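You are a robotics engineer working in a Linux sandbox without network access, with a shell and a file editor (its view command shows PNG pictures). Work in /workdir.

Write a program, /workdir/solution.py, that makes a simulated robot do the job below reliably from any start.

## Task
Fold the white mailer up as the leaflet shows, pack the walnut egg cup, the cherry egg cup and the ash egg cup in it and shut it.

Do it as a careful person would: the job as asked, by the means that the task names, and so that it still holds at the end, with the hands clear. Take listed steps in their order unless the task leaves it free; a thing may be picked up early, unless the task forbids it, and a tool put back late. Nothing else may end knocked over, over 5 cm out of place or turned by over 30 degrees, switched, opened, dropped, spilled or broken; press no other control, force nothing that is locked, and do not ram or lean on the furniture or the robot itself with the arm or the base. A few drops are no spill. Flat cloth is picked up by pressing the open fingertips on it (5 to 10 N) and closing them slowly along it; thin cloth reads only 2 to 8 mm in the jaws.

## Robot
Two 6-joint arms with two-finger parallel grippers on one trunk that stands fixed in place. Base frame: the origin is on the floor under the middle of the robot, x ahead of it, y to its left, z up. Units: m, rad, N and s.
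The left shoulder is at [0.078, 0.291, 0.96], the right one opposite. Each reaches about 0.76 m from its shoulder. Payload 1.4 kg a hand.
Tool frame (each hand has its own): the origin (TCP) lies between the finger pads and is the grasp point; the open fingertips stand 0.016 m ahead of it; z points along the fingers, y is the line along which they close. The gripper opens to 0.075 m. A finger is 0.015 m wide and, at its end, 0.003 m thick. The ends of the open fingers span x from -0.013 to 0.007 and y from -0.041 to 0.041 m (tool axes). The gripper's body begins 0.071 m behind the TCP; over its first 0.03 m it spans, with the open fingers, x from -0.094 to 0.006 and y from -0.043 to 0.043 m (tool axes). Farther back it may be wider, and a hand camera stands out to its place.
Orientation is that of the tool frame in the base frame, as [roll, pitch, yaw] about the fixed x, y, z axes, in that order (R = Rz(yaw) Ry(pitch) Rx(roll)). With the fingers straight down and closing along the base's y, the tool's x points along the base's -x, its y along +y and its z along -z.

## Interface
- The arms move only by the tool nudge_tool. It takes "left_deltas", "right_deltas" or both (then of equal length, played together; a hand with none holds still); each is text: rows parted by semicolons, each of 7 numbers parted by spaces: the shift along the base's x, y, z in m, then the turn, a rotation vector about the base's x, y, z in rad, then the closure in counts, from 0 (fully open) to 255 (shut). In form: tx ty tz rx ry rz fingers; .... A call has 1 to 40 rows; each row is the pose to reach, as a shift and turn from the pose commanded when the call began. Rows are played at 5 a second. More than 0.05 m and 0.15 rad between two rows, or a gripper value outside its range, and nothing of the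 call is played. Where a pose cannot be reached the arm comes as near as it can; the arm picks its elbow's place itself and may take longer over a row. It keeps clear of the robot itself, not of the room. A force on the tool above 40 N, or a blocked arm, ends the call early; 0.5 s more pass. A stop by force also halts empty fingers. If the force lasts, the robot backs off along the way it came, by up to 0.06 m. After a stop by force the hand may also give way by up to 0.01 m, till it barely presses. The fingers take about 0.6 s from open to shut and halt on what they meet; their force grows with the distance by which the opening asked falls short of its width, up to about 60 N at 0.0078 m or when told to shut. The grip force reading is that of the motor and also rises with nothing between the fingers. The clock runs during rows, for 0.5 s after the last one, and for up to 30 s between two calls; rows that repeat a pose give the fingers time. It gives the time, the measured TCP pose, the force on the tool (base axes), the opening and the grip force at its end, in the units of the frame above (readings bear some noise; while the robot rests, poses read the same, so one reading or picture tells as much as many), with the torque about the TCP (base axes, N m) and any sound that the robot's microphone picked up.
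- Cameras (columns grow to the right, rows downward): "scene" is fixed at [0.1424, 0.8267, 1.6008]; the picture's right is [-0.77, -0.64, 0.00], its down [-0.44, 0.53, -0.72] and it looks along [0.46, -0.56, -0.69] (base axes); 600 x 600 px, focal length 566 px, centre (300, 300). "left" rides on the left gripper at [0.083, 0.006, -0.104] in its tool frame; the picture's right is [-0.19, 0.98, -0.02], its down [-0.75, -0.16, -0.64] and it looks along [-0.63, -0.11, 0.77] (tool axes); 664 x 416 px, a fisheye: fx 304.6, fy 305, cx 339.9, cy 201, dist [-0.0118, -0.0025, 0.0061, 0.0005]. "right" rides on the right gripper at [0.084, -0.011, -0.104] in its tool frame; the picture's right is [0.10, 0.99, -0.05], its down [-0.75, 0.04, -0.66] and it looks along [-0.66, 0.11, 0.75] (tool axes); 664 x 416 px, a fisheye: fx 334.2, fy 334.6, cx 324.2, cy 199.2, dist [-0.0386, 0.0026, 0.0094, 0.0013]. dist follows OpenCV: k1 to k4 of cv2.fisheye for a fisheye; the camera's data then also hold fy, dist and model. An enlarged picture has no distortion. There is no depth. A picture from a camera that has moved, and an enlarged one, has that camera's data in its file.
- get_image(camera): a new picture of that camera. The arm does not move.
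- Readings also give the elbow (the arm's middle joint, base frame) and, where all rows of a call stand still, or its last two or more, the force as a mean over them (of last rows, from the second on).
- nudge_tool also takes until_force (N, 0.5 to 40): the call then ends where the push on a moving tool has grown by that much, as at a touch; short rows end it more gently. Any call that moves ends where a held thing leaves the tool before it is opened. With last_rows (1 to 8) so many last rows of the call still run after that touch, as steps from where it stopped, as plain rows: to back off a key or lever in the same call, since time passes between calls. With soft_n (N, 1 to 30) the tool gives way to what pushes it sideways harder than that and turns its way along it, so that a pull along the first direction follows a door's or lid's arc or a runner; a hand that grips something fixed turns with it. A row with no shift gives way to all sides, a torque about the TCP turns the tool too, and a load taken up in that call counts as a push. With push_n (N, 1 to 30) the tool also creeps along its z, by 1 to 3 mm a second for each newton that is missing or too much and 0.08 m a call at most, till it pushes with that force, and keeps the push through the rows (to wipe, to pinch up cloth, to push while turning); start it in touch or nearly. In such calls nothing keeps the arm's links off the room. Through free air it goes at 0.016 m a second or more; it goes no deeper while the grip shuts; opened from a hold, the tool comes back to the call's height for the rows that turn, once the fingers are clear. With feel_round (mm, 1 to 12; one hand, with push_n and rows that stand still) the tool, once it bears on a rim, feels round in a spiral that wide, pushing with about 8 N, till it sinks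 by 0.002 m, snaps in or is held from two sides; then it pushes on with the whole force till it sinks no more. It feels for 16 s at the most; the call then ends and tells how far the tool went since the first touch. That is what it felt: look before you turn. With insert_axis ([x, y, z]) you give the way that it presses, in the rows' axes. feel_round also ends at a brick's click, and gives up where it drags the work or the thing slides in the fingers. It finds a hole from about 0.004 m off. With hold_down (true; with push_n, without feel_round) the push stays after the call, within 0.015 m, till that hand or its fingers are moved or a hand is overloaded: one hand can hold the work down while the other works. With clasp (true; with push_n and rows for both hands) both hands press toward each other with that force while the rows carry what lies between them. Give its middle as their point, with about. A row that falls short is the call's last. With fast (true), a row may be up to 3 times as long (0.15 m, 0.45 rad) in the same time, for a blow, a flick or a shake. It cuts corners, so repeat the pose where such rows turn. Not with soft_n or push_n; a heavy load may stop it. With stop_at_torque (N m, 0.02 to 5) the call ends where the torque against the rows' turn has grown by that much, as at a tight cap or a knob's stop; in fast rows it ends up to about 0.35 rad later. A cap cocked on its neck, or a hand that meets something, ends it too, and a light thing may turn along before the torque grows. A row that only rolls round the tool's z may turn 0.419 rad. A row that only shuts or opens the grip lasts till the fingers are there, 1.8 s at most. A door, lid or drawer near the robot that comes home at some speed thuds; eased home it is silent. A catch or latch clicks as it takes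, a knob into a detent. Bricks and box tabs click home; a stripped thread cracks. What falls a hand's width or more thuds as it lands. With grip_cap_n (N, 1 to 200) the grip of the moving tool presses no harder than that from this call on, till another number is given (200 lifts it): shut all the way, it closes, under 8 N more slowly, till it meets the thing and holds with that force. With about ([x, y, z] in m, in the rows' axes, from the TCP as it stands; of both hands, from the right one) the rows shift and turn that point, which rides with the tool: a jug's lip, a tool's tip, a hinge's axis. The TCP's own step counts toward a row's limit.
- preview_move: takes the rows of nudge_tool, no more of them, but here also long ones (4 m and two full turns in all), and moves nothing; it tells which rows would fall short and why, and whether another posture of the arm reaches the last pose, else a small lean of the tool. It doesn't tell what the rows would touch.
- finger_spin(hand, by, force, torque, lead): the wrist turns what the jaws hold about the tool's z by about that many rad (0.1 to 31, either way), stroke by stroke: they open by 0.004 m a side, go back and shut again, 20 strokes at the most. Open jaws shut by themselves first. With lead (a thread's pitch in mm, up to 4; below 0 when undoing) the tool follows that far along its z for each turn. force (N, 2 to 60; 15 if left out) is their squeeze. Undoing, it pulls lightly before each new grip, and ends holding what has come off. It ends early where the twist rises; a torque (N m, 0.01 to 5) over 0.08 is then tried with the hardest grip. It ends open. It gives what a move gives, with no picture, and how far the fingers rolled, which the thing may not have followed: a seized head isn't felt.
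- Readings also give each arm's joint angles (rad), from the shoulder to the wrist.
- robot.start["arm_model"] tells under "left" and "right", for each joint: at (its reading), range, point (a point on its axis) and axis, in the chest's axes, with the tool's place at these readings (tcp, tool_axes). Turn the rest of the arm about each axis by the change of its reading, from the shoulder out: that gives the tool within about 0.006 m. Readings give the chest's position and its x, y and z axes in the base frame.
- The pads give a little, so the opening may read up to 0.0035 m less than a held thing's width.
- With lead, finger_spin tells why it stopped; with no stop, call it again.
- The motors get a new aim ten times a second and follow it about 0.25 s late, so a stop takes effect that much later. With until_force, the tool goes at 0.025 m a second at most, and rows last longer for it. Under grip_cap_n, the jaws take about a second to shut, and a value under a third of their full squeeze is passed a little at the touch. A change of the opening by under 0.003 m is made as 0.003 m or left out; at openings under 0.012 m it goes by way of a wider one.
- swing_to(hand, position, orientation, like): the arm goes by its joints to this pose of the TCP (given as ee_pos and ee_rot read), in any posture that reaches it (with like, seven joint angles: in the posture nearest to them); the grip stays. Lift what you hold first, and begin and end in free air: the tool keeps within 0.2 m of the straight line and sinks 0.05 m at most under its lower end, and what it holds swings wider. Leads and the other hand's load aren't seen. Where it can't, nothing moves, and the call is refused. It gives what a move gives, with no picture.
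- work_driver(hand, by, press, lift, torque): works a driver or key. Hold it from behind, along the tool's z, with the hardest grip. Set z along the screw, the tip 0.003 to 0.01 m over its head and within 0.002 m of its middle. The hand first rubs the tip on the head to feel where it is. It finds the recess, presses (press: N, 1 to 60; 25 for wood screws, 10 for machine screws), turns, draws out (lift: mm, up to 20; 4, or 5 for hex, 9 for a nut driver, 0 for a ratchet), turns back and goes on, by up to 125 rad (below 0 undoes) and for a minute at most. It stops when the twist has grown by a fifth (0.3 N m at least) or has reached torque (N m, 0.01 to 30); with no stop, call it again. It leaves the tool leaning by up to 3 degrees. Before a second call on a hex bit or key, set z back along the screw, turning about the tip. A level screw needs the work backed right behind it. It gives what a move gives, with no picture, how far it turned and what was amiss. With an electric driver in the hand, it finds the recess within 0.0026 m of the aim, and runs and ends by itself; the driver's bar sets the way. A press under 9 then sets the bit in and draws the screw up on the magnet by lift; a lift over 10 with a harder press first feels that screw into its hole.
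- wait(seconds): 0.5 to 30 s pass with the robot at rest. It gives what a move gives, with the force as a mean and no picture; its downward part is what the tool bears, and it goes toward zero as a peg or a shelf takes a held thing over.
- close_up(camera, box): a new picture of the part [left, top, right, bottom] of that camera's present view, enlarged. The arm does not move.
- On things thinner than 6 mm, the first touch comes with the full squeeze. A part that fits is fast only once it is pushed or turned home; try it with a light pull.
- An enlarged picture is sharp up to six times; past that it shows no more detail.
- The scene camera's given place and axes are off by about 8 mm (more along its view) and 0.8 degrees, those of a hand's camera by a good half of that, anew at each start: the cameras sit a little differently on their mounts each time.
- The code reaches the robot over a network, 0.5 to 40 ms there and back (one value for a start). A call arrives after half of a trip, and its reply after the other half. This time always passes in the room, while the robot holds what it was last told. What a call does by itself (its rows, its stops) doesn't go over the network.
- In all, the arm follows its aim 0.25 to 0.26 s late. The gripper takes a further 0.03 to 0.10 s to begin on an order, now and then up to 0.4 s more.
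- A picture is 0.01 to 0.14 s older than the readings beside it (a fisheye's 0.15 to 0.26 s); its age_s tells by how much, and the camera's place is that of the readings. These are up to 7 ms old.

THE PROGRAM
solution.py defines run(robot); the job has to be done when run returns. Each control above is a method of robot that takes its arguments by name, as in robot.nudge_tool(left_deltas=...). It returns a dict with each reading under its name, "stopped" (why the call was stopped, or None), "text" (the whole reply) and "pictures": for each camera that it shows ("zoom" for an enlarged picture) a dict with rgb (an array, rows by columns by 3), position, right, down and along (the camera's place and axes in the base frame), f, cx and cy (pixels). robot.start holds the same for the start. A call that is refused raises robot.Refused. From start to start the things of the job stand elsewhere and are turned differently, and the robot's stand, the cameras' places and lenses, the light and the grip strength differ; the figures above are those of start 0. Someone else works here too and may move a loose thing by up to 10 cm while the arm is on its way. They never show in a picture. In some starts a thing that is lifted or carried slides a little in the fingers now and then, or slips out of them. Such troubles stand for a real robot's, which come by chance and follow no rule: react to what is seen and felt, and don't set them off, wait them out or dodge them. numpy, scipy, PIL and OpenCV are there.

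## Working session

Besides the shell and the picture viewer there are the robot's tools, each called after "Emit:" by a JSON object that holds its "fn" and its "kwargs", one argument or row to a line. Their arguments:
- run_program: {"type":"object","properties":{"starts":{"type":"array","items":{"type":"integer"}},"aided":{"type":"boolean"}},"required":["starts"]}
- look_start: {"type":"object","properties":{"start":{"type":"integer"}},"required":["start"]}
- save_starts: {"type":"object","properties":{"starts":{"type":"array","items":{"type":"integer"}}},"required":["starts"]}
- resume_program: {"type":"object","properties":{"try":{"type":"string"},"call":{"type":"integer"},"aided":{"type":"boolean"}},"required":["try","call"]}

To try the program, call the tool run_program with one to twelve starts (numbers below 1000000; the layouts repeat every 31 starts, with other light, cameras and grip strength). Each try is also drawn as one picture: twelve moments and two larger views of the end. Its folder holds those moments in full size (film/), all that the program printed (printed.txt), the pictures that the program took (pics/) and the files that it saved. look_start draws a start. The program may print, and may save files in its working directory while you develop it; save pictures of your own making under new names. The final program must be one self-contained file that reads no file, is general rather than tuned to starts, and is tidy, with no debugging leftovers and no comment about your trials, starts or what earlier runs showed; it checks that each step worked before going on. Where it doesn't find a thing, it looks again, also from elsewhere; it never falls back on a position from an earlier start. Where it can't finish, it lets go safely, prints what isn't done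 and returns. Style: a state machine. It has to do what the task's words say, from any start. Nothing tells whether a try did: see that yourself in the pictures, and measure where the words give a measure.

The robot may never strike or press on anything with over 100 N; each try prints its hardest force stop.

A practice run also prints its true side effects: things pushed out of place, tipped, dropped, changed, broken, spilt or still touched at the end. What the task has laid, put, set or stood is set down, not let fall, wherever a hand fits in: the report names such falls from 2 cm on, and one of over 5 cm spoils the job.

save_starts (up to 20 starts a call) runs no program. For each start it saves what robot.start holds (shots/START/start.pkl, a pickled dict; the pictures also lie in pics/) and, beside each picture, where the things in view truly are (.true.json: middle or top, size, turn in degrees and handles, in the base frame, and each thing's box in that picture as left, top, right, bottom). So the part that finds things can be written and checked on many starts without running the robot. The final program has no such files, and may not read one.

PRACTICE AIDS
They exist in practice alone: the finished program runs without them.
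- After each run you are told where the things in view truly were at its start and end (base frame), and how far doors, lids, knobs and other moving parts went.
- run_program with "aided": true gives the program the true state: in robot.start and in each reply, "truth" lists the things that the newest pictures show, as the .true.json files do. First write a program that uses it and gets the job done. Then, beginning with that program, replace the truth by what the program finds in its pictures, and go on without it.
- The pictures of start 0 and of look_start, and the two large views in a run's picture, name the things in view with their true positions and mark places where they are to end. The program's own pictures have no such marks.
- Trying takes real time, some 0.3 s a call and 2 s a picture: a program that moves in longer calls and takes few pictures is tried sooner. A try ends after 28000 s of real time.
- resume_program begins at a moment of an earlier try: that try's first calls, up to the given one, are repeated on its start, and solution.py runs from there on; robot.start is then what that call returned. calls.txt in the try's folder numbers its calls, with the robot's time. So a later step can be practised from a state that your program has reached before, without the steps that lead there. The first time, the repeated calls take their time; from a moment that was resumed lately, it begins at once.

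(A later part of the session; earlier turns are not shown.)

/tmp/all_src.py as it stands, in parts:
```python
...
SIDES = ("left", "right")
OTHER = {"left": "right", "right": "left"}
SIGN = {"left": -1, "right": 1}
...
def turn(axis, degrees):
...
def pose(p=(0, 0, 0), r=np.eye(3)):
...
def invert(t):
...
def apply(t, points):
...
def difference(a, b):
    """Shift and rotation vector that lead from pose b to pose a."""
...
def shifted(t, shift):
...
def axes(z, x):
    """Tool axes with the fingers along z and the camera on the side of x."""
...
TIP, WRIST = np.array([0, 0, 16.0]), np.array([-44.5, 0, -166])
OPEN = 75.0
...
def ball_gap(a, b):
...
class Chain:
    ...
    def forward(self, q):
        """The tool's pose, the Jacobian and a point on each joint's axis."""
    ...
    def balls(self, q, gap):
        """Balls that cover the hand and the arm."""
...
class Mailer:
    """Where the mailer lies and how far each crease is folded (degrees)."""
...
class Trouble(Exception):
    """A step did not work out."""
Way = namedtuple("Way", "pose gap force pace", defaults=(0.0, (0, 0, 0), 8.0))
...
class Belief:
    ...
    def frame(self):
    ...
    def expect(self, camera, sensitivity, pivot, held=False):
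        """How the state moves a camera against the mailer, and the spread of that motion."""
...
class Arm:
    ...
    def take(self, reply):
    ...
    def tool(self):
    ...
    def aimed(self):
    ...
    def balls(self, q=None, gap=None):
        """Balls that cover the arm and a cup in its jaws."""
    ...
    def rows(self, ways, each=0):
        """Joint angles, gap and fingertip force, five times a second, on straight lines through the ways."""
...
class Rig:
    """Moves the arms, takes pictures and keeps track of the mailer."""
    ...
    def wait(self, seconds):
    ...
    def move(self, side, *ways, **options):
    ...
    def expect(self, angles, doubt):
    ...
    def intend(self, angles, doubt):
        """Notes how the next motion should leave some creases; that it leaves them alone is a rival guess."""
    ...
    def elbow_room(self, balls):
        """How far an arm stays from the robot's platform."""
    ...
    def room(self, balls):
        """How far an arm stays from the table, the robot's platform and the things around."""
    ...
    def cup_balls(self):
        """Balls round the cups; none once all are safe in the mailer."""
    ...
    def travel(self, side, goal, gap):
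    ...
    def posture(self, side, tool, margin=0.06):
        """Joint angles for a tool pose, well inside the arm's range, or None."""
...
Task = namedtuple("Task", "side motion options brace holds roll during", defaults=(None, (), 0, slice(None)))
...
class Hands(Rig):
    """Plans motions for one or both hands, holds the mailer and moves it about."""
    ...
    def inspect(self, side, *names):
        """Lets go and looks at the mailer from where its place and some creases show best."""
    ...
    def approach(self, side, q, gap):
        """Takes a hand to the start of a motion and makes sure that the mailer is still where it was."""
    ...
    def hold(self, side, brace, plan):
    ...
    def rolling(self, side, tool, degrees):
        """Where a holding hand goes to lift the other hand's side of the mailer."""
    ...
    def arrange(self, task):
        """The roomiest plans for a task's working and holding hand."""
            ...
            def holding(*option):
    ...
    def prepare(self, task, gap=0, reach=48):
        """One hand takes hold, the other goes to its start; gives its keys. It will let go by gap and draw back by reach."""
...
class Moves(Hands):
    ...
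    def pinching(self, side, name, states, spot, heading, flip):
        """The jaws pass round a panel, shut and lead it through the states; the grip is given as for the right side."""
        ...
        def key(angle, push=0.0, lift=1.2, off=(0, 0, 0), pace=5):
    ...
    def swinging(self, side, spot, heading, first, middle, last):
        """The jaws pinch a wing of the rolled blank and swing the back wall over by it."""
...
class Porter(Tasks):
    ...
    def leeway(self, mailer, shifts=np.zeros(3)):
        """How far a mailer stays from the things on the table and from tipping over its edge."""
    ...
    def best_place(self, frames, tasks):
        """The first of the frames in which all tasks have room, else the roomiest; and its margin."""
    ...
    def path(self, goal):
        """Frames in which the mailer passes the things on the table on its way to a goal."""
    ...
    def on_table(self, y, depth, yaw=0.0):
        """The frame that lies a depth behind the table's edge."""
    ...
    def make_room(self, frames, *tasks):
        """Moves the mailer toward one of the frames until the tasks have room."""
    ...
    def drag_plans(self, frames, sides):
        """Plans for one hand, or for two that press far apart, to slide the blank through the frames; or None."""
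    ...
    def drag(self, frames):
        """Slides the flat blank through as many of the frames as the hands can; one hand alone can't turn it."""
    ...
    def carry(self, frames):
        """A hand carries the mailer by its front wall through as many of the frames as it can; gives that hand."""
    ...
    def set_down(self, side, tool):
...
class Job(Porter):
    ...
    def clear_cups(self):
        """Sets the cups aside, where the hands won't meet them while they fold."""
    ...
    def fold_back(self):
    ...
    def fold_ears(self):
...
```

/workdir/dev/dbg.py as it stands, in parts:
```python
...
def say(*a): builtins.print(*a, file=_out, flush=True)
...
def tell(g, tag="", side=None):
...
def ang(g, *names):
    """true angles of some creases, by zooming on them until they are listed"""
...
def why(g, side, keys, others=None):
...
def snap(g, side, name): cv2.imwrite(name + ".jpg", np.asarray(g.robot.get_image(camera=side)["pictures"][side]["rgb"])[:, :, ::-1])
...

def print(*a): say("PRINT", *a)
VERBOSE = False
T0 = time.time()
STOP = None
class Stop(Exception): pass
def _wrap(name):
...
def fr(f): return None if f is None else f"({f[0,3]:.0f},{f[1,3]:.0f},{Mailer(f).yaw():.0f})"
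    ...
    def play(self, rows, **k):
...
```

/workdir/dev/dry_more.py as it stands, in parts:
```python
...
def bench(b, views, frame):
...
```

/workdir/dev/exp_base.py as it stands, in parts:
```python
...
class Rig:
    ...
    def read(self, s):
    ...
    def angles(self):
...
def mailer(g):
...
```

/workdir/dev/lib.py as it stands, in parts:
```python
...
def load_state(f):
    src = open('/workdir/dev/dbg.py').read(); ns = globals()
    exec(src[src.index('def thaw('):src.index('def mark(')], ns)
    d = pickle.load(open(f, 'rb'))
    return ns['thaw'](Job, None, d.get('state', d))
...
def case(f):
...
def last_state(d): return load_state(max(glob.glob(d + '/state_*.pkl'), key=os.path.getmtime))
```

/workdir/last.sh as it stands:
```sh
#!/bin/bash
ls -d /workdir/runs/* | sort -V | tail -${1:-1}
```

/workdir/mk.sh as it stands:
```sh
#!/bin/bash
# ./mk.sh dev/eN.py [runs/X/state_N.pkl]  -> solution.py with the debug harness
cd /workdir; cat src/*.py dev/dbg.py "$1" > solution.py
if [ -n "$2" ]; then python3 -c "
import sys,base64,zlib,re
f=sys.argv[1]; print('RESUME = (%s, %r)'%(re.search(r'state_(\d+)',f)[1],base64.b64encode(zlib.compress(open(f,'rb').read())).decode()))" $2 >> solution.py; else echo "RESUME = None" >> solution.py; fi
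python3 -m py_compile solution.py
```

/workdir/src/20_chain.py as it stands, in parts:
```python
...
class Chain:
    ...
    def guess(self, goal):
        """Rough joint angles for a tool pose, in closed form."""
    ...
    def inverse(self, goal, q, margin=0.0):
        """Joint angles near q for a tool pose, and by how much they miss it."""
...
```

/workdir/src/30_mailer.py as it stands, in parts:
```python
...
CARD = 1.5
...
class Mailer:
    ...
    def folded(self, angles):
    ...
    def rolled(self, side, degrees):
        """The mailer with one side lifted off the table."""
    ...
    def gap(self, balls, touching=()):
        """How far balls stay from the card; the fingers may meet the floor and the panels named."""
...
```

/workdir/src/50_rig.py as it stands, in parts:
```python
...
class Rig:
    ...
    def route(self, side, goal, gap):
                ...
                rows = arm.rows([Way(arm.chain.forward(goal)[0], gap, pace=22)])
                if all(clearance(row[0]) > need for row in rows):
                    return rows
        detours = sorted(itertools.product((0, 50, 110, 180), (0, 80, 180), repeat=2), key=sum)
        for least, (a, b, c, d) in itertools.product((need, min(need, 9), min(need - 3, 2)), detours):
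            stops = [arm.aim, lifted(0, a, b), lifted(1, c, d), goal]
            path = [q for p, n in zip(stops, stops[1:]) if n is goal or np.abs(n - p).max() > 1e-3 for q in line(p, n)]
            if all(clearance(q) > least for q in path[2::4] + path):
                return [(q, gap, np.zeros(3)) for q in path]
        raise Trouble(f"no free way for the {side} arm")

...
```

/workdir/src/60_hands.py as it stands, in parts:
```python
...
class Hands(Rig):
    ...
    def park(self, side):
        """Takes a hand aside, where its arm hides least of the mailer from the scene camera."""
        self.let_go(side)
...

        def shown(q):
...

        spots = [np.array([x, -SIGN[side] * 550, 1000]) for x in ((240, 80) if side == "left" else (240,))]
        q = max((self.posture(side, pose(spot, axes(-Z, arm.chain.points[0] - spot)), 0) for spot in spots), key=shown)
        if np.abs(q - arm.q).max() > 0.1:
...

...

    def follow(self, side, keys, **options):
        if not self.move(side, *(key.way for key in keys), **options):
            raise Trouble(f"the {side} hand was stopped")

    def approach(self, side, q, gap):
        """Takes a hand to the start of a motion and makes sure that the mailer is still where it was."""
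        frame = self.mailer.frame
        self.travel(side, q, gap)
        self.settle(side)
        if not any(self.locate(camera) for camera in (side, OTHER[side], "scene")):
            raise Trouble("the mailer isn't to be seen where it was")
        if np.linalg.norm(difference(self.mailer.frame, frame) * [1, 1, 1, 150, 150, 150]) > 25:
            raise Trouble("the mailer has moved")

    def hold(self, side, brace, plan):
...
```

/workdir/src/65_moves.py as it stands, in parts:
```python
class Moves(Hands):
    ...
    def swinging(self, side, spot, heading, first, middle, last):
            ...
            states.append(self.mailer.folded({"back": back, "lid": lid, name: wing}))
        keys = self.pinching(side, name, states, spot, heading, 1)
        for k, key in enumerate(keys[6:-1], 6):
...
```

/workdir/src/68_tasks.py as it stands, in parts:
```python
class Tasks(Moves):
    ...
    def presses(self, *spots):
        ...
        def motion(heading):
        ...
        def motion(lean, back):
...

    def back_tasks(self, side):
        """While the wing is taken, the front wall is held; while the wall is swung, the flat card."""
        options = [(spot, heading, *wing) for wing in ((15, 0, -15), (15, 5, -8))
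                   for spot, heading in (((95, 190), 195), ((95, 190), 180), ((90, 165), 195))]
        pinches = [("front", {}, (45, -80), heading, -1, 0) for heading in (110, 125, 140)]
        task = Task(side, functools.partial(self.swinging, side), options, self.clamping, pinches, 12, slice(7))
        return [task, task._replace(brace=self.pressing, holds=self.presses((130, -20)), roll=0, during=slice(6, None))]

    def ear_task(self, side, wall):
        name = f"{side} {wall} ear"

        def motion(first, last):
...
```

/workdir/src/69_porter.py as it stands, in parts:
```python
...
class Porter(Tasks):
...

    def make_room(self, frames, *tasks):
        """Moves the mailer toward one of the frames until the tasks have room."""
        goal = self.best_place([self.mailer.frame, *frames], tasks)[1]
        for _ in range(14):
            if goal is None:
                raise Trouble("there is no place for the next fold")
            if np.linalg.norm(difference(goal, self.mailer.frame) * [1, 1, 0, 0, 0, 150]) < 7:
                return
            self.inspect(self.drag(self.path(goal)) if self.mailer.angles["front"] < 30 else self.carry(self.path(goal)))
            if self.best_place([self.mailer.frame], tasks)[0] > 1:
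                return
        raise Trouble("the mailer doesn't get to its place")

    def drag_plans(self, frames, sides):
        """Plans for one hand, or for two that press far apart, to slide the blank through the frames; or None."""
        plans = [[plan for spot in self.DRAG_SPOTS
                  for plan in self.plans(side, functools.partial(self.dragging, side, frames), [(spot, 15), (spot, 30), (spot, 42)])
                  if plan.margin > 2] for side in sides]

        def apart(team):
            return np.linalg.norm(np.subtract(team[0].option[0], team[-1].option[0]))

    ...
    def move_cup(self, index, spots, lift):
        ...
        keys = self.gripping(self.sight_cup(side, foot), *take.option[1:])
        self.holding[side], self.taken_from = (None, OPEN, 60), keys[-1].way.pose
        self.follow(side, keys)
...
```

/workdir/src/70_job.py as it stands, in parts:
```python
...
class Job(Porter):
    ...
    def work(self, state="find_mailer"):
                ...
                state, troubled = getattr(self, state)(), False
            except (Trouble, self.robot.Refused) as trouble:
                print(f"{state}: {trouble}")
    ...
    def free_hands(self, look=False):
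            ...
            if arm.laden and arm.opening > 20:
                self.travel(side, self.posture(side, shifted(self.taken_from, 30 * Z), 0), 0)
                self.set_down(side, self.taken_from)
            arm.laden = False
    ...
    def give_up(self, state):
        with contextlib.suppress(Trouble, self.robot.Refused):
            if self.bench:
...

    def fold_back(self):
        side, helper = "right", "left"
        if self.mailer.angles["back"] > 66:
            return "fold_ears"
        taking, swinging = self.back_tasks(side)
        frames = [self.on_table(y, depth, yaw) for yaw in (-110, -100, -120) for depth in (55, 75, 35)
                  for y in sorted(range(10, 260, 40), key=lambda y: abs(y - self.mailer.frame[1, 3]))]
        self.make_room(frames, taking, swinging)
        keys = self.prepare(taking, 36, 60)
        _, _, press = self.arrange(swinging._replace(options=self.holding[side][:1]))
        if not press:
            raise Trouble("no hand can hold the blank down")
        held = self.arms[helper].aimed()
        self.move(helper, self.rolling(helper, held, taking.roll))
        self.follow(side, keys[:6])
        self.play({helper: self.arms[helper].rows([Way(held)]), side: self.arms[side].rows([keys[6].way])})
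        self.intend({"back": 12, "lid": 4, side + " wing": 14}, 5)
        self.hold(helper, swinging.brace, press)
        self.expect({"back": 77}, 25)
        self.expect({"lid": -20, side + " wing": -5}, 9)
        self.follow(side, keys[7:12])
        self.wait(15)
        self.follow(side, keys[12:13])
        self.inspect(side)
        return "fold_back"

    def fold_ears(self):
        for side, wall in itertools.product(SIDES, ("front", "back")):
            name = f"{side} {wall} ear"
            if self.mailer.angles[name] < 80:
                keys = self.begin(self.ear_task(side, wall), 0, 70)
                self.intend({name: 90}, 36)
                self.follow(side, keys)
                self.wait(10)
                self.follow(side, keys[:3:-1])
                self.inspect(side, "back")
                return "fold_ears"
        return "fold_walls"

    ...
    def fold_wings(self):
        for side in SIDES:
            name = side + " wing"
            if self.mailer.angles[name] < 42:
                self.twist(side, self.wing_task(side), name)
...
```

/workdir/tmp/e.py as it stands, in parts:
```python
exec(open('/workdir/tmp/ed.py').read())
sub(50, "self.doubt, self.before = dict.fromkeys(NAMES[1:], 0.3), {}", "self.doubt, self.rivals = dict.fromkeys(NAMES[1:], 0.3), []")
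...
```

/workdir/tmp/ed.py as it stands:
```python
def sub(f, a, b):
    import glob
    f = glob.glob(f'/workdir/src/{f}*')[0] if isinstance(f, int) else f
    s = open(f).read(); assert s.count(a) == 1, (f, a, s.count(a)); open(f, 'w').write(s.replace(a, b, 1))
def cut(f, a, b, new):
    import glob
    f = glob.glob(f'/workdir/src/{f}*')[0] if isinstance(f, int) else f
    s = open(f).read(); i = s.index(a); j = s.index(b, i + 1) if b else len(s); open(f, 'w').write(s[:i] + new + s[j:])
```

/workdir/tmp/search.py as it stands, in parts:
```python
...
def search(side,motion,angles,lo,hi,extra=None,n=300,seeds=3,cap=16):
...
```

View /workdir/tmp/m.png

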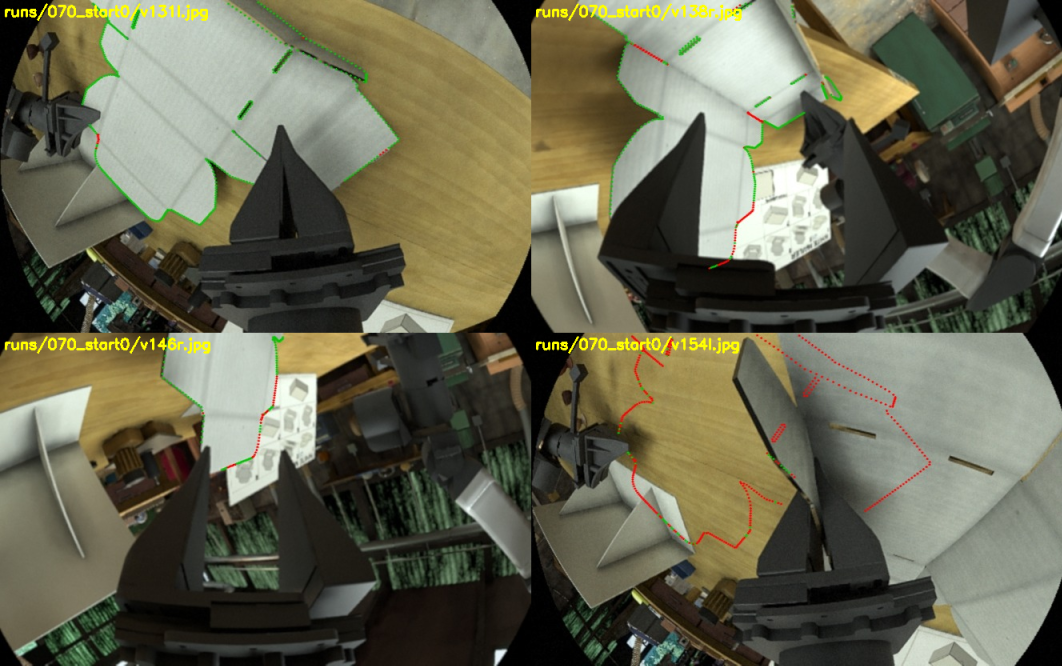

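```bash
cd /workdir && cat > tmp/q.py <<'EOF'
exec(open('dev/lib.py').read())
for d in sorted(glob.glob('runs/06[12]_start*')+glob.glob('runs/070_*')):
    t=open(d+'/out.txt',errors='ignore').read()
    m=re.search(r'MARK fold_back.*call (\d+)',t); e=re.search(r'MARK fold_ears.*call (\d+)',t)
    if not m: continue
    a=int(m[1]); b=int(e[1]) if e else a+45; out=[]
    for f in sorted(glob.glob(d+'/v*.pkl')):
        n=int(f.split('/v')[-1][:3])
        if a<=n<=b+12:
            g,cam,v,true,box=case(f)
            if true.get('back',0)>30: out.append(f"{n}:{true['back']:.0f}/{true.get('lid',99):.0f}")
    print(d[5:],fr(g.mailer.frame),*out[:5], t[m.start():e.start() if e else -1].count('-- fold_back'))
EOF
OMP_NUM_THREADS=1 python3 tmp/q.py
```

```text
061_start14 (391,41,-90) 161:79/-20 165:77/-21 167:77/-21 1
062_start11 (356,40,-90) 146:78/99 151:78/-19 155:76/-19 1
062_start12 (442,41,-90) 120:77/-18 125:75/-18 127:75/-18 1
062_start2 (441,42,-90) 146:78/-20 150:78/-20 155:76/-20 158:76/-20 1
062_start4 (399,40,-90) 138:76/99 142:76/-17 146:75/-17 148:75/-17 1
070_start0 (415,169,-114) 146:62/-4 154:41/99 155:41/99 156:41/99 158:41/99 1
070_start1 (437,39,-90) 132:76/-16 137:73/-16 139:73/-16 1
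070_start10 (391,39,-90) 182:78/-20 186:76/-20 188:76/-20 1
070_start13 (379,39,-90) 139:78/99 143:78/-19 147:76/-20 149:76/-20 1
070_start15 (439,169,-109) 5
070_start3 (419,38,-90) 138:77/-18 143:76/-19 145:76/-19 2
070_start5 (389,40,-90) 135:79/-21 140:78/-21 142:78/-21 1
070_start6 (399,40,-90) 138:79/-20 143:77/-21 145:77/-21 1
070_start8 (456,38,-90) 142:78/-19 147:76/-20 149:76/-20 1
```

```bash
cd /workdir && python3 log.py "070_start3" "MARK fold_back" 900; cat > tmp/q.py <<'EOF'
exec(open('dev/lib.py').read())
for d in sorted(glob.glob('runs/06[2]_start*')+glob.glob('runs/070_*')):
    t=open(d+'/out.txt',errors='ignore').read()
    m=re.search(r'MARK fold_back.*call (\d+)',t)
    if not m: continue
    for f in sorted(glob.glob(d+'/v*l.pkl')):
        n=int(f.split('/v')[-1][:3])
        if n>int(m[1]):
            g,cam,v,true,box=case(f)
            if 'right' in g.holding and 'left' not in g.holding:
                a=g.arms['right']; L=invert(g.mailer.frame); 
                tf=pose(np.array(box['centre'])*1000,turn(Z,box['yaw']))
                print(d[5:],n,g.holding['right'][0],'tip',apply(L@a.tool(),TIP).round(),'aim',apply(L@a.aimed(),TIP).round(),'open',round(a.opening,1),{k:round(true[k]) for k in ('back','lid','right wing') if k in true},box['tilt']); break
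EOF
OMP_NUM_THREADS=1 python3 tmp/q.py
```

```text
# fold_back t=0 call 88;  best_place 13 (361,170,-110); 96r @359,172,-109; 126l back=6/12 lid=9/5 rw=15; 134r back=77? lid=-18 rw=-8 @347,169,-112; 
# fold_ears t=0 call 134;  best_place 11 (422,40,-90); 143r @417,41,-89; 149l front=75; 155l lfe=94; 164l back=67 lbe=91; 179r rfe=92; 188r rbe=93; 
# fold_walls t=0 call 188; 196l front=91; 204r back=90;  !! 211 row 4 (right hand): LEFT; 228r back=84 ro=90 rt=82/88 ri=97/92 @409,55,-87; 230r ri=97;  !! 231 heard: click, click; 234r rbe=90 rt=88 ri=91;  !! 246 row 4 (left hand): LEFT;  !! 257 heard: click, click; 262l back=90? lo=90 lt=87 li=94 @410,40,-87; 
# fold_wings t=0 call 264; 271r(0.74); 275l(0.72); 282l lid=0? lw=62; 287r(0.70); 297l(0.73) lid=-7? lw=90; 299l(0.74); 305l(0.72); 309r(0.73) @421,43,-86; 315r lid=-1? rw=63; 320l(FAILED); 331r rw=88?; 
# fold_tuck t=0 call 335; 343r lid=-31? tuck=60?; 
# pack t=0 call 345;  best_place
062_start11 139 ((95, 190), 195, 15, 0, -15) tip [ 96. 180.  48.] aim [ 95. 181.  49.] open 1.0 {'back': 6, 'lid': 9, 'right wing': 14} 5
062_start12 108 ((95, 190), 195, 15, 0, -15) tip [ 95. 181.  48.] aim [ 95. 181.  49.] open 1.0 {'back': 6, 'lid': 9, 'right wing': 15} 5
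062_start2 138 ((95, 190), 195, 15, 0, -15) tip [ 94. 181.  50.] aim [ 95. 181.  49.] open 1.1 {'back': 6, 'lid': 8, 'right wing': 15} 6
062_start4 130 ((95, 190), 195, 15, 0, -15) tip [ 94. 181.  47.] aim [ 95. 181.  49.] open 1.1 {'back': 6, 'lid': 9, 'right wing': 15} 4
070_start0 131 ((95, 190), 195, 15, 0, -15) tip [ 95. 178.  47.] aim [ 95. 181.  49.] open 1.1 {'back': 5, 'lid': 8, 'right wing': 15} 6
070_start1 120 ((95, 190), 195, 15, 0, -15) tip [ 96. 181.  48.] aim [ 95. 181.  49.] open 1.0 {'back': 6, 'lid': 8, 'right wing': 15} 5
070_start10 169 ((90, 165), 195, 15, 0, -15) tip [ 91. 158.  39.] aim [ 90. 158.  39.] open 1.0 {'back': 6, 'lid': 9, 'right wing': 15} 4
070_start13 132 ((90, 165), 195, 15, 0, -15) tip [ 89. 157.  42.] aim [ 90. 158.  39.] open 1.1 {'back': 6, 'lid': 9, 'right wing': 14} 5
070_start3 107 ((95, 190), 195, 15, 0, -15) tip [ 95. 179.  48.] aim [ 95. 181.  49.] open 0.0 {'back': 0, 'lid': 0, 'right wing': 1} 0
070_start5 124 ((95, 190), 195, 15, 0, -15) tip [ 96. 179.  49.] aim [ 95. 181.  49.] open 1.0 {'back': 6, 'lid': 8, 'right wing': 15} 5
070_start6 127 ((95, 190), 195, 15, 0, -15) tip [ 94. 182.  51.] aim [ 95. 181.  49.] open 1.2 {'back': 6, 'lid': 8, 'right wing': 14} 5
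070_start8 130 ((95, 190), 195, 15, 0, -15) tip [ 96. 181.  50.] aim [ 95. 181.  49.] open 1.1 {'back': 6, 'lid': 9, 'right wing': 15} 5
```

```bash
cd /workdir && cat > tmp/q.py <<'EOF'
exec(open('dev/lib.py').read())
g=last_state('runs/070_start15'); m=g.mailer; print(fr(m.frame), g.bench.point, g.bench.inward)
a,b=g.back_tasks("right")
for o in a.options[:3]: print(o, why(g,"right",a.motion(*o)))
print(g.arrange(a).margin,g.arrange(b).margin)
for yaw in (-110,-100,-120):
  for depth in (35,55,75):
    out=[]
    for y in range(10,260,40):
        g.mailer=Mailer(g.on_table(y,depth,yaw),m.angles); out.append(f"{min(g.arrange(a).margin,g.arrange(b).margin):.0f}/{g.leeway(g.mailer):.0f}")
    print(yaw,depth,*out)
g=last_state('runs/070_start9')
for side in SIDES:
    arm=g.arms[side]
    for x in (240,80):
        spot=np.array([x,-SIGN[side]*550,1000]); t=pose(spot,axes(-Z,arm.chain.points[0]-spot)); q=arm.nominal.guess(t); print(side,x,q,arm.chain.inverse(t,q,0))
print(arm.chain.limits.T)
EOF
OMP_NUM_THREADS=1 python3 tmp/q.py; cat src/20_chain.py | sed -n '1,131p' | grep -n "def " 
```

```text
(438,170,-109) [360.     0.   730.97] [ 0.99 -0.13  0.  ]
((95, 190), 195, 15, 0, -15) j2:-21!, j2:-21!, j2:-21!, j2:-21!, j2:-21!, j2:-21!, card 28, card 28, card 28, card 28, card 28, card 28, card 28, plat 56
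((95, 190), 180, 15, 0, -15) plat 44, plat 41, plat 35, card 33, card 31, card 31, card 31, table 23, table 18, table 16, table 13, table 6, table 20, j3:4!
((90, 165), 195, 15, 0, -15) things -1, things 5, things 11, things 11, things 11, things 11, card 17, card 17, card 17, card 17, card 17, card 17, card 17, table 40
-99 -99
-110 35 10/10 10/10 12/20 13/29 13/35 -99/35 -99/35
-110 55 -99/0 -99/0 -99/0 -99/10 5/25 -99/51 -99/35
-110 75 -99/0 -99/0 -99/0 -99/0 2/11 -99/45 -99/29
-100 35 -99/14 -99/15 -99/15 -99/28 2/36 -99/36 -99/22
-100 55 -99/0 -99/0 -99/0 -99/14 -99/49 -99/43 -99/7
-100 75 -99/0 -99/0 -99/0 -99/7 -99/45 -99/35 -99/0
-120 35 13/15 13/15 13/16 -99/28 -99/33 -99/33 -99/33
-120 55 13/0 13/0 13/0 -99/14 -99/28 -99/46 -99/53
-120 75 13/0 12/0 13/0 -99/0 -99/10 -99/28 -99/58
left 240 [-0.95  0.32  1.38  1.45  1.57 -0.01] (array([-0.9 ,  0.32,  1.36,  1.54,  1.64,  0.04]), 4.761515992943235)
left 80 [-1.49  0.09  1.65  1.4   1.57 -0.01] (array([-1.44,  0.09,  1.65,  1.5 ,  1.64,  0.04]), 0.00652466662056733)
right 240 [-0.95  0.32  1.38  1.45  1.57  0.  ] (array([-0.95,  0.31,  1.38,  1.45,  1.57,  0.  ]), 0.0006491743560599525)
right 80 [-1.49  0.09  1.65  1.4   1.57 -0.  ] (array([-1.49,  0.09,  1.65,  1.4 ,  1.57,  0.  ]), 0.0005058416664341962)
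[[-2.58 -1.54  0.03 -1.54  0.03 -2.06]
 [ 3.02  2.06  3.05  1.54  3.11  2.06]]
10:def finger_skin():
21:def hand_balls(gap):
34:def ball_gap(a, b):
43:    def __init__(self, start, side):
53:    def adjusted(self, errors):
64:    def sensitivity(self, q):
73:    def forward(self, q):
86:    def guess(self, goal):
102:    def inverse(self, goal, q, margin=0.0):
118:    def balls(self, q, gap):
```

```bash
cd /workdir && for s in 0 13 10; do echo "== $s"; sed -n '/search_cups/,/MARK fold_front/p' runs/070_start$s/out.txt | grep -av " look " | cut -c1-190 | sed '/MARK fold_front/q' | grep -av "^   cups\|^--"; done; grep -a -B6 -A3 "stopped on its way" runs/062_start11/out.txt | cut -c1-260
```

```text
== 0
  search_cups [[508, -245], [420, -122], [572, -128]] true [ 516 -234  760] [ 426 -111  760] [ 579 -117  760] edge 366,2.2 7s
=== MARK clear_cups t=0 real=95 call 35
  move_cup -> [[538, -399]] true [ 545 -385  760] [ 426 -111  760] [ 579 -117  760] 15s
PRINT clear_cups: an egg cup isn't where it should be
  search_cups [[421, -122], [540, -401], [612, -80]] true [ 545 -385  760] [ 426 -111  760] [614 -70 760] edge 366,2.2 10s
  move_cup -> [[453, -400]] true [ 545 -385  760] [ 461 -385  760] [614 -70 760] 16s
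  move_cup -> [[624, -399]] true [ 545 -385  760] [ 461 -385  760] [ 628 -382  760] 17s
=== MARK fold_front t=0 real=165 call 74
== 13
  search_cups [[311, -225], [438, -300], [390, -214]] true [ 436 -306  768] [ 310 -228  768] [ 390 -217  768] edge 273,-4.5 4s
=== MARK clear_cups t=0 real=90 call 34
  move_cup -> [[397, -398]] true [ 393 -401  768] [ 310 -228  768] [ 390 -217  768] 15s
PRINT clear_cups: no egg cup is in the jaws
  search_cups [[394, -398], [324, -298], [388, -214]] true [ 393 -401  768] [ 325 -300  768] [ 390 -217  768] edge 273,-4.5 2s
  move_cup -> [[312, -399]] true [ 393 -401  768] [ 309 -400  768] [ 390 -217  768] 14s
  move_cup -> [[481, -404]] true [ 393 -401  768] [ 309 -400  768] [ 479 -402  768] 18s
=== MARK fold_front t=0 real=153 call 72
== 10
  search_cups [[393, -275], [399, -76], [495, -92]] true [ 393 -276  771] [496 -89 771] [403 -73 771] edge 288,-4.0 9s
=== MARK clear_cups t=0 real=96 call 37
PRINT clear_cups: no free way for the right arm
  search_cups [[404, -71], [496, -88], [390, -276]] true [ 393 -276  771] [496 -89 771] [403 -73 771] edge 288,-4.0 9s
  move_cup -> [[499, -406]] true [ 500 -404  771] [496 -89 771] [403 -73 771] 18s
  move_cup -> [[497, -484]] true [ 500 -404  771] [ 491 -487  771] [403 -73 771] 24s
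  move_cup -> [[393, 538]] true [ 500 -404  771] [ 491 -487  771] [399 535 771] 28s
=== MARK fold_front t=0 real=187 call 80
[5] look l 0.96x410 0.1s box=[347 213 749],-86,0 est=[351.4 211.5 749.6],-86.1 
[7] look l 0.98x400 0.1s box=[347 213 749],-86,0 est=[352.5 210.8 748.8],-86.0 
[9] look l 0.98x485 0.1s box=[347 213 749],-86,0 est=[353.3 210.6 750.8],-86.0 
[12] look l 0.97x404 0.1s box=[347 213 749],-86,0 est=[352.6 210.  754.8],-86.0 
   !! 13 left hand out of reach, approached as far as the arm can: row 16 (row 16: the arm would meet the robot's body; short by 0.003 m and 0.07 rad)
   !! 14 left hand out of reach, approached as far as the arm can: row 1 (row 1: the arm would meet the robot's body; short by 0.005 m and 0.087 rad)
PRINT survey: the left arm was stopped on its way
[21] look l 0.96x318 0.1s box=[347 213 749],-86,0 est=[352.1 209.9 752.4],-86.0 
[24] look l 0.96x360 0.1s box=[347 213 749],-86,0 est=[351.5 210.6 748.7],-86.0 
[27] look l 0.99x420 0.1s box=[347 213 749],-86,0 est=[351.3 210.6 748.8],-86.0 
```

```bash
cd /workdir && cat > tmp/e1.py <<'EOF'
exec(open('tmp/ed.py').read())
sub(60, '''q = max((self.posture(side, pose(spot, axes(-Z, arm.chain.points[0] - spot)), 0) for spot in spots), key=shown)''',
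 '''q = max((arm.nominal.guess(pose(spot, axes(-Z, arm.chain.points[0] - spot))) for spot in spots), key=shown)''')
cut(60, "    def follow(", "    def approach(", '''    def follow(self, side, keys, **options):
        """Plays keys; where the jaws shut, it makes sure that they hold the card before going on."""
        shut = next((k + 1 for k in range(1, len(keys)) if keys[k - 1].way.gap and not keys[k].way.gap), None)
        if not self.move(side, *(key.way for key in keys[:shut]), **options):
            raise Trouble(f"the {side} hand was stopped")
        if shut:
            self.check_pinch(side)
            self.follow(side, keys[shut:], **options)

    def check_pinch(self, side):
        if self.arms[side].opening < 0.3 * CARD:
            raise Trouble(f"no card is in the {side} jaws")

''')
sub(50, '''                return [(q, gap, np.zeros(3)) for q in path]''',
'''                return [(q, max(gap, arm.gap * (k < len(path) - 4)), np.zeros(3)) for k, q in enumerate(path)]''')
cut(69, "    def make_room(", "    def drag_plans(", '''    def make_room(self, frames, *tasks):
        """Moves the mailer toward one of the frames until the tasks have room."""
        goal = self.best_place([self.mailer.frame, *frames], tasks)[1]
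        for _ in range(14):
            if goal is None:
                raise Trouble("there is no place for the next fold")
            if goal is self.mailer.frame:
                return
            if not self.is_at(goal):
                self.inspect(self.drag(self.path(goal)) if self.mailer.angles["front"] < 30 else self.carry(self.path(goal)))
            if self.best_place([self.mailer.frame], tasks)[0] > (self.TIGHT if self.is_at(goal) else 1):
                return
            if self.is_at(goal):
                frames = [frame for frame in frames if frame is not goal]
                goal = self.best_place(frames, tasks)[1]
        raise Trouble("the mailer doesn't get to its place")

    def is_at(self, frame):
        return np.linalg.norm(difference(frame, self.mailer.frame) * [1, 1, 0, 0, 0, 150]) < 7

''')
cut(65, '''        name = side + " wing"
        states = [self.mailer.rolled(side, 12)''', '''        keys = self.pinching(side, name, states, spot, heading, 1)''', '''        name, now = side + " wing", self.mailer.angles["back"]
        states = [self.mailer.rolled(side, 12).folded({name: first}) if now < 20 else self.mailer] * 2
        for back, lid in ((20, 0), (55, -12), (85, -22), (110, -32), (130, -42), (150, -52), (82, -15)):
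            wing = np.interp(back, [20, 60, 105], [max(12, first), middle, last])
            states.append(self.mailer.folded({"back": back, "lid": lid, name: wing}) if now < back else self.mailer)
''')
cut(68, "    def back_tasks(", "    def ear_task(", '''    def back_tasks(self, side):
        """While the wing of a flat blank is taken, the front wall is held; while the wall is swung, the flat card."""
        options = [(spot, heading, *wing) for wing in ((15, 0, -15), (15, 5, -8))
                   for spot, heading in (((95, 190), 195), ((95, 190), 180), ((90, 165), 195))]
        task = Task(side, functools.partial(self.swinging, side), options, self.pressing, self.presses((130, -20)))
        if self.mailer.angles["back"] >= 20:
            return [task]
        pinches = [("front", {}, (45, -80), heading, -1, 0) for heading in (110, 125, 140)]
        return [task._replace(brace=self.clamping, holds=pinches, roll=12, during=slice(7)), task._replace(during=slice(6, None))]

''')
cut(70, "    def fold_back(", "    def fold_ears(", '''    def fold_back(self):
        side = "right"
        if self.mailer.angles["back"] > 70 - 2 * self.tries["fold_back"]:
            return "fold_ears"
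        tasks = self.back_tasks(side)
        frames = [self.on_table(y, depth, yaw) for yaw in (-110, -100, -120) for depth in (55, 75, 35)
                  for y in sorted(range(10, 260, 40), key=lambda y: abs(y - self.mailer.frame[1, 3]))]
        self.make_room(frames, *tasks)
        keys = self.prepare(tasks[0], 36, 60)
        if tasks[0].roll:
            self.lift_wing(side, keys, *tasks)
        else:
            self.follow(side, keys[:7])
        self.check_pinch(side)
        self.expect({"back": 77}, 25)
        self.expect({"lid": -20, side + " wing": -5}, 9)
        self.follow(side, keys[7:12])
        self.wait(15)
        self.follow(side, keys[12:13])
        self.inspect(side)
        return "fold_back"

    def lift_wing(self, side, keys, taking, swinging):
        """The other hand rolls the blank so that the jaws can take the wing, and then holds the blank down."""
        helper = OTHER[side]
        _, _, press = self.arrange(swinging._replace(options=self.holding[side][:1]))
        if not press:
            raise Trouble("no hand can hold the blank down")
        held = self.arms[helper].aimed()
        self.move(helper, self.rolling(helper, held, taking.roll))
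        try:
            self.follow(side, keys[:6])
        finally:
            self.play({helper: self.arms[helper].rows([Way(held)]), side: self.arms[side].rows([keys[6].way])})
        self.intend({"back": 12, "lid": 4, side + " wing": 14}, 5)
        self.hold(helper, swinging.brace, press)

''')
sub(70, "except (Trouble, self.robot.Refused) as trouble:", "except Exception as trouble:")
sub(70, "with contextlib.suppress(Trouble, self.robot.Refused):", "with contextlib.suppress(Exception):")
sub(70, "self.travel(side, self.posture(side, shifted(self.taken_from, 30 * Z), 0), 0)", "self.travel(side, self.taken_from[0], 0)")
sub(70, "self.set_down(side, self.taken_from)", "self.set_down(side, self.taken_from[1])")
sub(69, "(None, OPEN, 60), keys[-1].way.pose", "(None, OPEN, 60), (take.q, keys[-1].way.pose)")
sub('dev/dbg.py', "class Stop(Exception)", "class Stop(BaseException)")
sub('dev/dbg.py', 'def print(*a): say("PRINT", *a)', '''def print(*a):
    say("PRINT", *a); e = __import__("sys").exc_info()[1]
    if e is not None and not isinstance(e, Trouble): say("Error", traceback.format_exc()[-900:])''')
EOF
python3 tmp/e1.py; grep -n "^CARD\|CARD.*=" src/30_mailer.py | head -2; cat > dev/t.py <<'EOF'
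STOP = "fold_ears"
_f = Hands.follow
def follow(g, side, keys, **o):
    if side == "right" and len(keys) == 5 and keys[0].way.gap == 0 and keys[-1].mailer.angles["back"] > 140:
        for k in keys:
            _f(g, side, [k]); tell(g, f"{k.mailer.angles['back']:.0f} " + ang(g, "back", "lid", "right wing"), side); snap(g, side, f"s{g.robot.n}")
    else: _f(g, side, keys, **o)
Hands.follow = follow
EOF
./mk.sh dev/t.py runs/070_start0/state_110.pkl
cat > tmp/q.py <<'EOF'
exec(open('dev/lib.py').read())
g=load_state('runs/070_start10/state_37.pkl')
g.play=lambda rows,**k: [ (setattr(g.arms[s],'aim',r[-1][0]),setattr(g.arms[s],'q',r[-1][0])) for s,r in rows.items()]
_r=Rig.route
def route(s,side,goal,gap):
    a=s.arms[side]
    for q in (a.aim,goal):
        b=a.balls(q,75); print(side,q,a.chain.forward(q)[0][:3,3],s.elbow_room(b),s.bench.gap(b),ball_gap(b,s.cup_balls()),s.mailer.gap(b))
    return _r(s,side,goal,gap)
Rig.route=route
try: g.clear_cups()
except Exception as e: print(repr(e))
EOF
OMP_NUM_THREADS=1 python3 tmp/q.py;  grep -a "^\(3[7-9]\|4[0-9]\)\b" runs/070_start10/calls.txt | cut -c1-90 | tr '\n' ';'
```

```text
4:CARD = 1.5
right [ 0.1   0.44  1.4   1.13  1.69 -1.31] [ 477.22 -316.97  962.54] 67.63985091241534 52.0 227.22183992571638 320.2476068948548
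right [0.04 0.47 1.76 0.9  1.56 0.28] [ 387.46 -273.45  853.35] 66.86904083680088 7.0 142.22167564756407 246.50512122441557
Trouble('no free way for the right arm')
37 141.3 s get_image;38 142.6 s close_up;39 150.8 s nudge_tool;40 159.1 s nudge_tool;41 159.2 s get_image;42 164.0 s nudge_tool;43 164.0 s get_image;44 167.0 s nudge_tool;45 167.0 s get_image;46 171.5 s nudge_tool;47 171.5 s get_image;48 177.3 s nudge_tool;49 177.3 s get_image;
```

Emit:
{"fn": "resume_program", "kwargs": {
  "try": "070_start0",
  "call": 110,
  "aided": true
}}

```text
start 0: the program ran to its end; ended at 521 s after 85 calls; force stops 0; side effects: order box left side is still touched; picture: runs/071_start0/film.png
truly, at the start (base frame, m): white mailer middle [0.493, 0.183, 0.739], turned -94.0 degrees; walnut egg cup middle [0.516, -0.234, 0.76], turned 70.0 degrees; white mailer inside top [0.497, 0.183, 0.74], turned -94.0 degrees; cherry egg cup middle [0.426, -0.111, 0.76], turned -14.0 degrees; ash egg cup middle [0.579, -0.117, 0.76], turned -13.0 degrees; white mailer front wall middle [0.408, 0.19, 0.739], turned to 0.0 degrees (shut 90.0, open 0.0); white mailer right front ear middle [0.4, 0.076, 0.739], turned to -0.0 degrees (shut 90.0, open 0.0); white mailer left front ear middle [0.417, 0.303, 0.739], turned to -0.0 degrees (shut 90.0, open 0.0); white mailer right outer wall middle [0.484, 0.066, 0.739], turned to 0.0 degrees (shut 90.0, open 0.0); white mailer right wall top middle [0.482, 0.036, 0.739], turned to 0.0 degrees (shut 90.0, open 0.0); white mailer right inner wall middle [0.48, 0.008, 0.739], turned to 0.0 degrees (shut 90.0, open 0.0); white mailer left outer wall middle [0.501, 0.301, 0.739], turned to 0.0 degrees (shut 90.0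, open 0.0); white mailer left wall top middle [0.504, 0.33, 0.739], turned to 0.0 degrees (shut 90.0, open 0.0); white mailer back wall middle [0.578, 0.177, 0.739], turned to -0.0 degrees (shut 90.0, open 0.0); white mailer right back ear middle [0.568, 0.063, 0.739], turned to 0.0 degrees (shut 90.0, open 0.0); white mailer left inner wall middle [0.506, 0.359, 0.739], turned to 0.0 degrees (shut 90.0, open 0.0)
truly, at the end (base frame, m): white mailer middle [0.413, 0.179, 0.739], turned -113.0 degrees; white mailer inside top [0.417, 0.177, 0.74], turned -113.0 degrees; cherry egg cup middle [0.461, -0.385, 0.76], turned -13.0 degrees; ash egg cup middle [0.628, -0.382, 0.76], turned -27.0 degrees; white mailer left outer wall middle [0.459, 0.287, 0.739], turned to -0.0 degrees (shut 90.0, open 0.0); white mailer left wall top middle [0.47, 0.314, 0.739], turned to 1.5 degrees (shut 90.0, open 0.0); white mailer left front ear middle [0.398, 0.308, 0.765], turned to -13.8 degrees (shut 90.0, open 0.0); white mailer left inner wall middle [0.482, 0.341, 0.741], turned to 1.2 degrees (shut 90.0, open 0.0); white mailer left back ear middle [0.517, 0.259, 0.764], turned to -1.2 degrees (shut 90.0, open 0.0); white mailer right inner wall middle [0.344, 0.017, 0.739], turned to 0.1 degrees (shut 90.0, open 0.0); white mailer right wall top middle [0.356, 0.043, 0.739], turned to -0.0 degrees (shut 90.0, open 0.0); white mailer right back ear middle [0.428, 0.048, 0.764], turned to -1.2 degrees (shut 90.0, open 0.0); white mailer right lid wing middle [0.469, 0.044, 0.841], turned to -6.3 degrees (shut 90.0, open 0.0); white mailer right outer wall middle [0.367, 0.07, 0.739], turned to 0.1 degrees (shut 90.0, open 0.0); white mailer front wall middle [0.359, 0.202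, 0.766], turned to 89.6 degrees (shut 90.0, open 0.0); white mailer right front ear middle [0.309, 0.1, 0.765], turned to -13.5 degrees (shut 90.0, open 0.0)
truly, parts that move: white mailer front wall turns from 90 (shut) to 0 (open) degrees: 0 at the start, 0 to 150 on the way, 89.6 at the end; white mailer right front ear turns from 90 (shut) to 0 (open) degrees: -0 at the start, -27.7 to -0 on the way, -13.5 at the end; white mailer left front ear turns from 90 (shut) to 0 (open) degrees: -0 at the start, -27.7 to -0 on the way, -13.8 at the end; white mailer right outer wall turns from 90 (shut) to 0 (open) degrees: 0 at the start, 0 to 0.2 on the way, 0.1 at the end; white mailer right wall top turns from 90 (shut) to 0 (open) degrees: 0 at the start, -0.1 to 0 on the way, -0 at the end; white mailer right inner wall turns from 90 (shut) to 0 (open) degrees: 0 at the start, 0 to 0.1 on the way, 0.1 at the end; white mailer left outer wall turns from 90 (shut) to 0 (open) degrees: 0 at the start, -0.4 to 6.6 on the way, -0 at the end; white mailer left wall top turns from 90 (shut) to 0 (open) degrees: 0 at the start, 0 to 2.6 on the way, 1.5 at the end
```

```bash
cd /workdir && cut -c1-200 $(./last.sh)/out.txt
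```

```text
-- fold_back 110
  best_place 13 (415,170,-110) 0s
[114] look r 0.97x229 0.1s box=[454 185 739],-89,0 est=[452.6 178.7 737.7],-89.9 
  carry right (415,170,-110) 22s
[119] look r 0.95x331 0.1s box=[421 177 739],-109,0 est=[418.8 168.5 737.8],-110.3 
[122] look l 0.98x270 0.1s box=[421 177 739],-109,0 est=[417.3 171.1 737.9],-110.2  lfe=-14/-13
[127] look r 0.98x149 0.1s box=[418 179 739],-109,0 est=[423.1 170.2 737.5],-109.5 
[134] look l 0.90x402 0.6s box=[422 178 745],-109,5 est=[421.9 174.3 737.3],-110.0  back=5/7 lid=8/8 rw=15/15
[136] 55 back=35 lid=6 rw=-1 r tip=[ 98.8 144.9  87.9] aim=[ 97.1 149.4  98.2] F=[ 1.  2. -1.] o=1 box=[417 178 744],-112,3  back=35 lid=6 lo=3 rw=-1
[138] 85 back=61 lid=1 rw=-11 r tip=[100.7 104.3 113.1] aim=[ 97.4 103.6 122.8] F=[-0.  1.  0.] o=1 box=[414 179 742],-113,2  back=61 lid=1 rw=-11
[143] 110 back=? lid=-2 rw=-17 r tip=[100.3  68.9 122.5] aim=[ 97.4  63.1 126.8] F=[3. 2. 1.] o=1 box=[414 179 740],-113,0  lid=-2 lo=0 rw=-17
[148] 130 back=? lid=-8 rw=-17 r tip=[ 98.8  41.2 123.9] aim=[ 97.7  33.6 119.7] F=[-0.  2.  6.] o=1 box=[414 179 739],-113,0  lid=-8
[153] 150 back=? lid=-21 rw=-18 r tip=[ 96.5   8.6 116.7] aim=[ 98.    8.  105.3] F=[ 5. -1.  7.] o=1 box=[414 179 739],-113,0  lid=-21
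[159] look r 0.73x348 8.0s box=[414 179 739],-113,0 est=[415.7 172.1 736.6],-113.5  front=90/89 back=?/64 lid=?/-7 lt=2/1 rw=-7/-5
[161] look r 0.79x324 3.8s box=[414 179 739],-113,0 est=[413.4 172.4 736.6],-113.6  lid=-7/-7 lw=?/2
-- fold_back 161
[163] look r FAILED 0.2s box=[414 179 739],-113,0 est=[413.4 172.4 736.6],-113.6  back=64/64
[164] look l 0.94x306 0.1s box=[414 179 739],-113,0 est=[412.1 175.  736.6],-113.8  front=90/91
[167] 64 back=67 lid=-9 rw=-4 r tip=[ 93.5 125.  115.2] aim=[ 95.  124.8 114. ] F=[-1.  2. -1.] o=1 box=[414 179 739],-113,0  back=67 lid=-9 rw=-4
[172] 85 back=? lid=-19 rw=-8 r tip=[ 94.2 103.1 122.1] aim=[ 94.9 100.3 122.6] F=[-1.  3.  0.] o=1 box=[413 179 739],-113,0  lid=-19 rw=-8
[177] 110 back=? lid=-24 rw=-14 r tip=[ 93.9  64.2 128.1] aim=[ 94.6  59.7 126.5] F=[-2.  2.  3.] o=1 box=[413 179 739],-113,0  lid=-24 rw=-14
[182] 130 back=? lid=-35 rw=-14 r tip=[ 93.   31.9 122.6] aim=[ 94.6  30.2 119.5] F=[1. 1. 2.] o=1 box=[413 179 739],-113,0  lid=-35
[187] 150 back=? lid=-42 rw=-14 r tip=[ 92.8   7.  111.2] aim=[ 94.6   4.7 105.1] F=[1. 1. 4.] o=1 box=[413 179 739],-113,0  lid=-42 lbe=-4 rbe=-2
[193] look r 0.75x374 4.1s box=[413 179 739],-113,0 est=[411.2 174.5 736.5],-113.7  back=78/77 lid=?/-20 lbe=-1/-1 rw=-6/-7
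[195] look r 0.83x335 1.5s box=[413 179 739],-113,0 est=[411.9 171.9 736.6],-113.9  front=90/89 lid=?/-18 rfe=?/-12
-- fold_back 195
=== MARK fold_ears t=0 real=539 call 195
=== MARK end call 195
```

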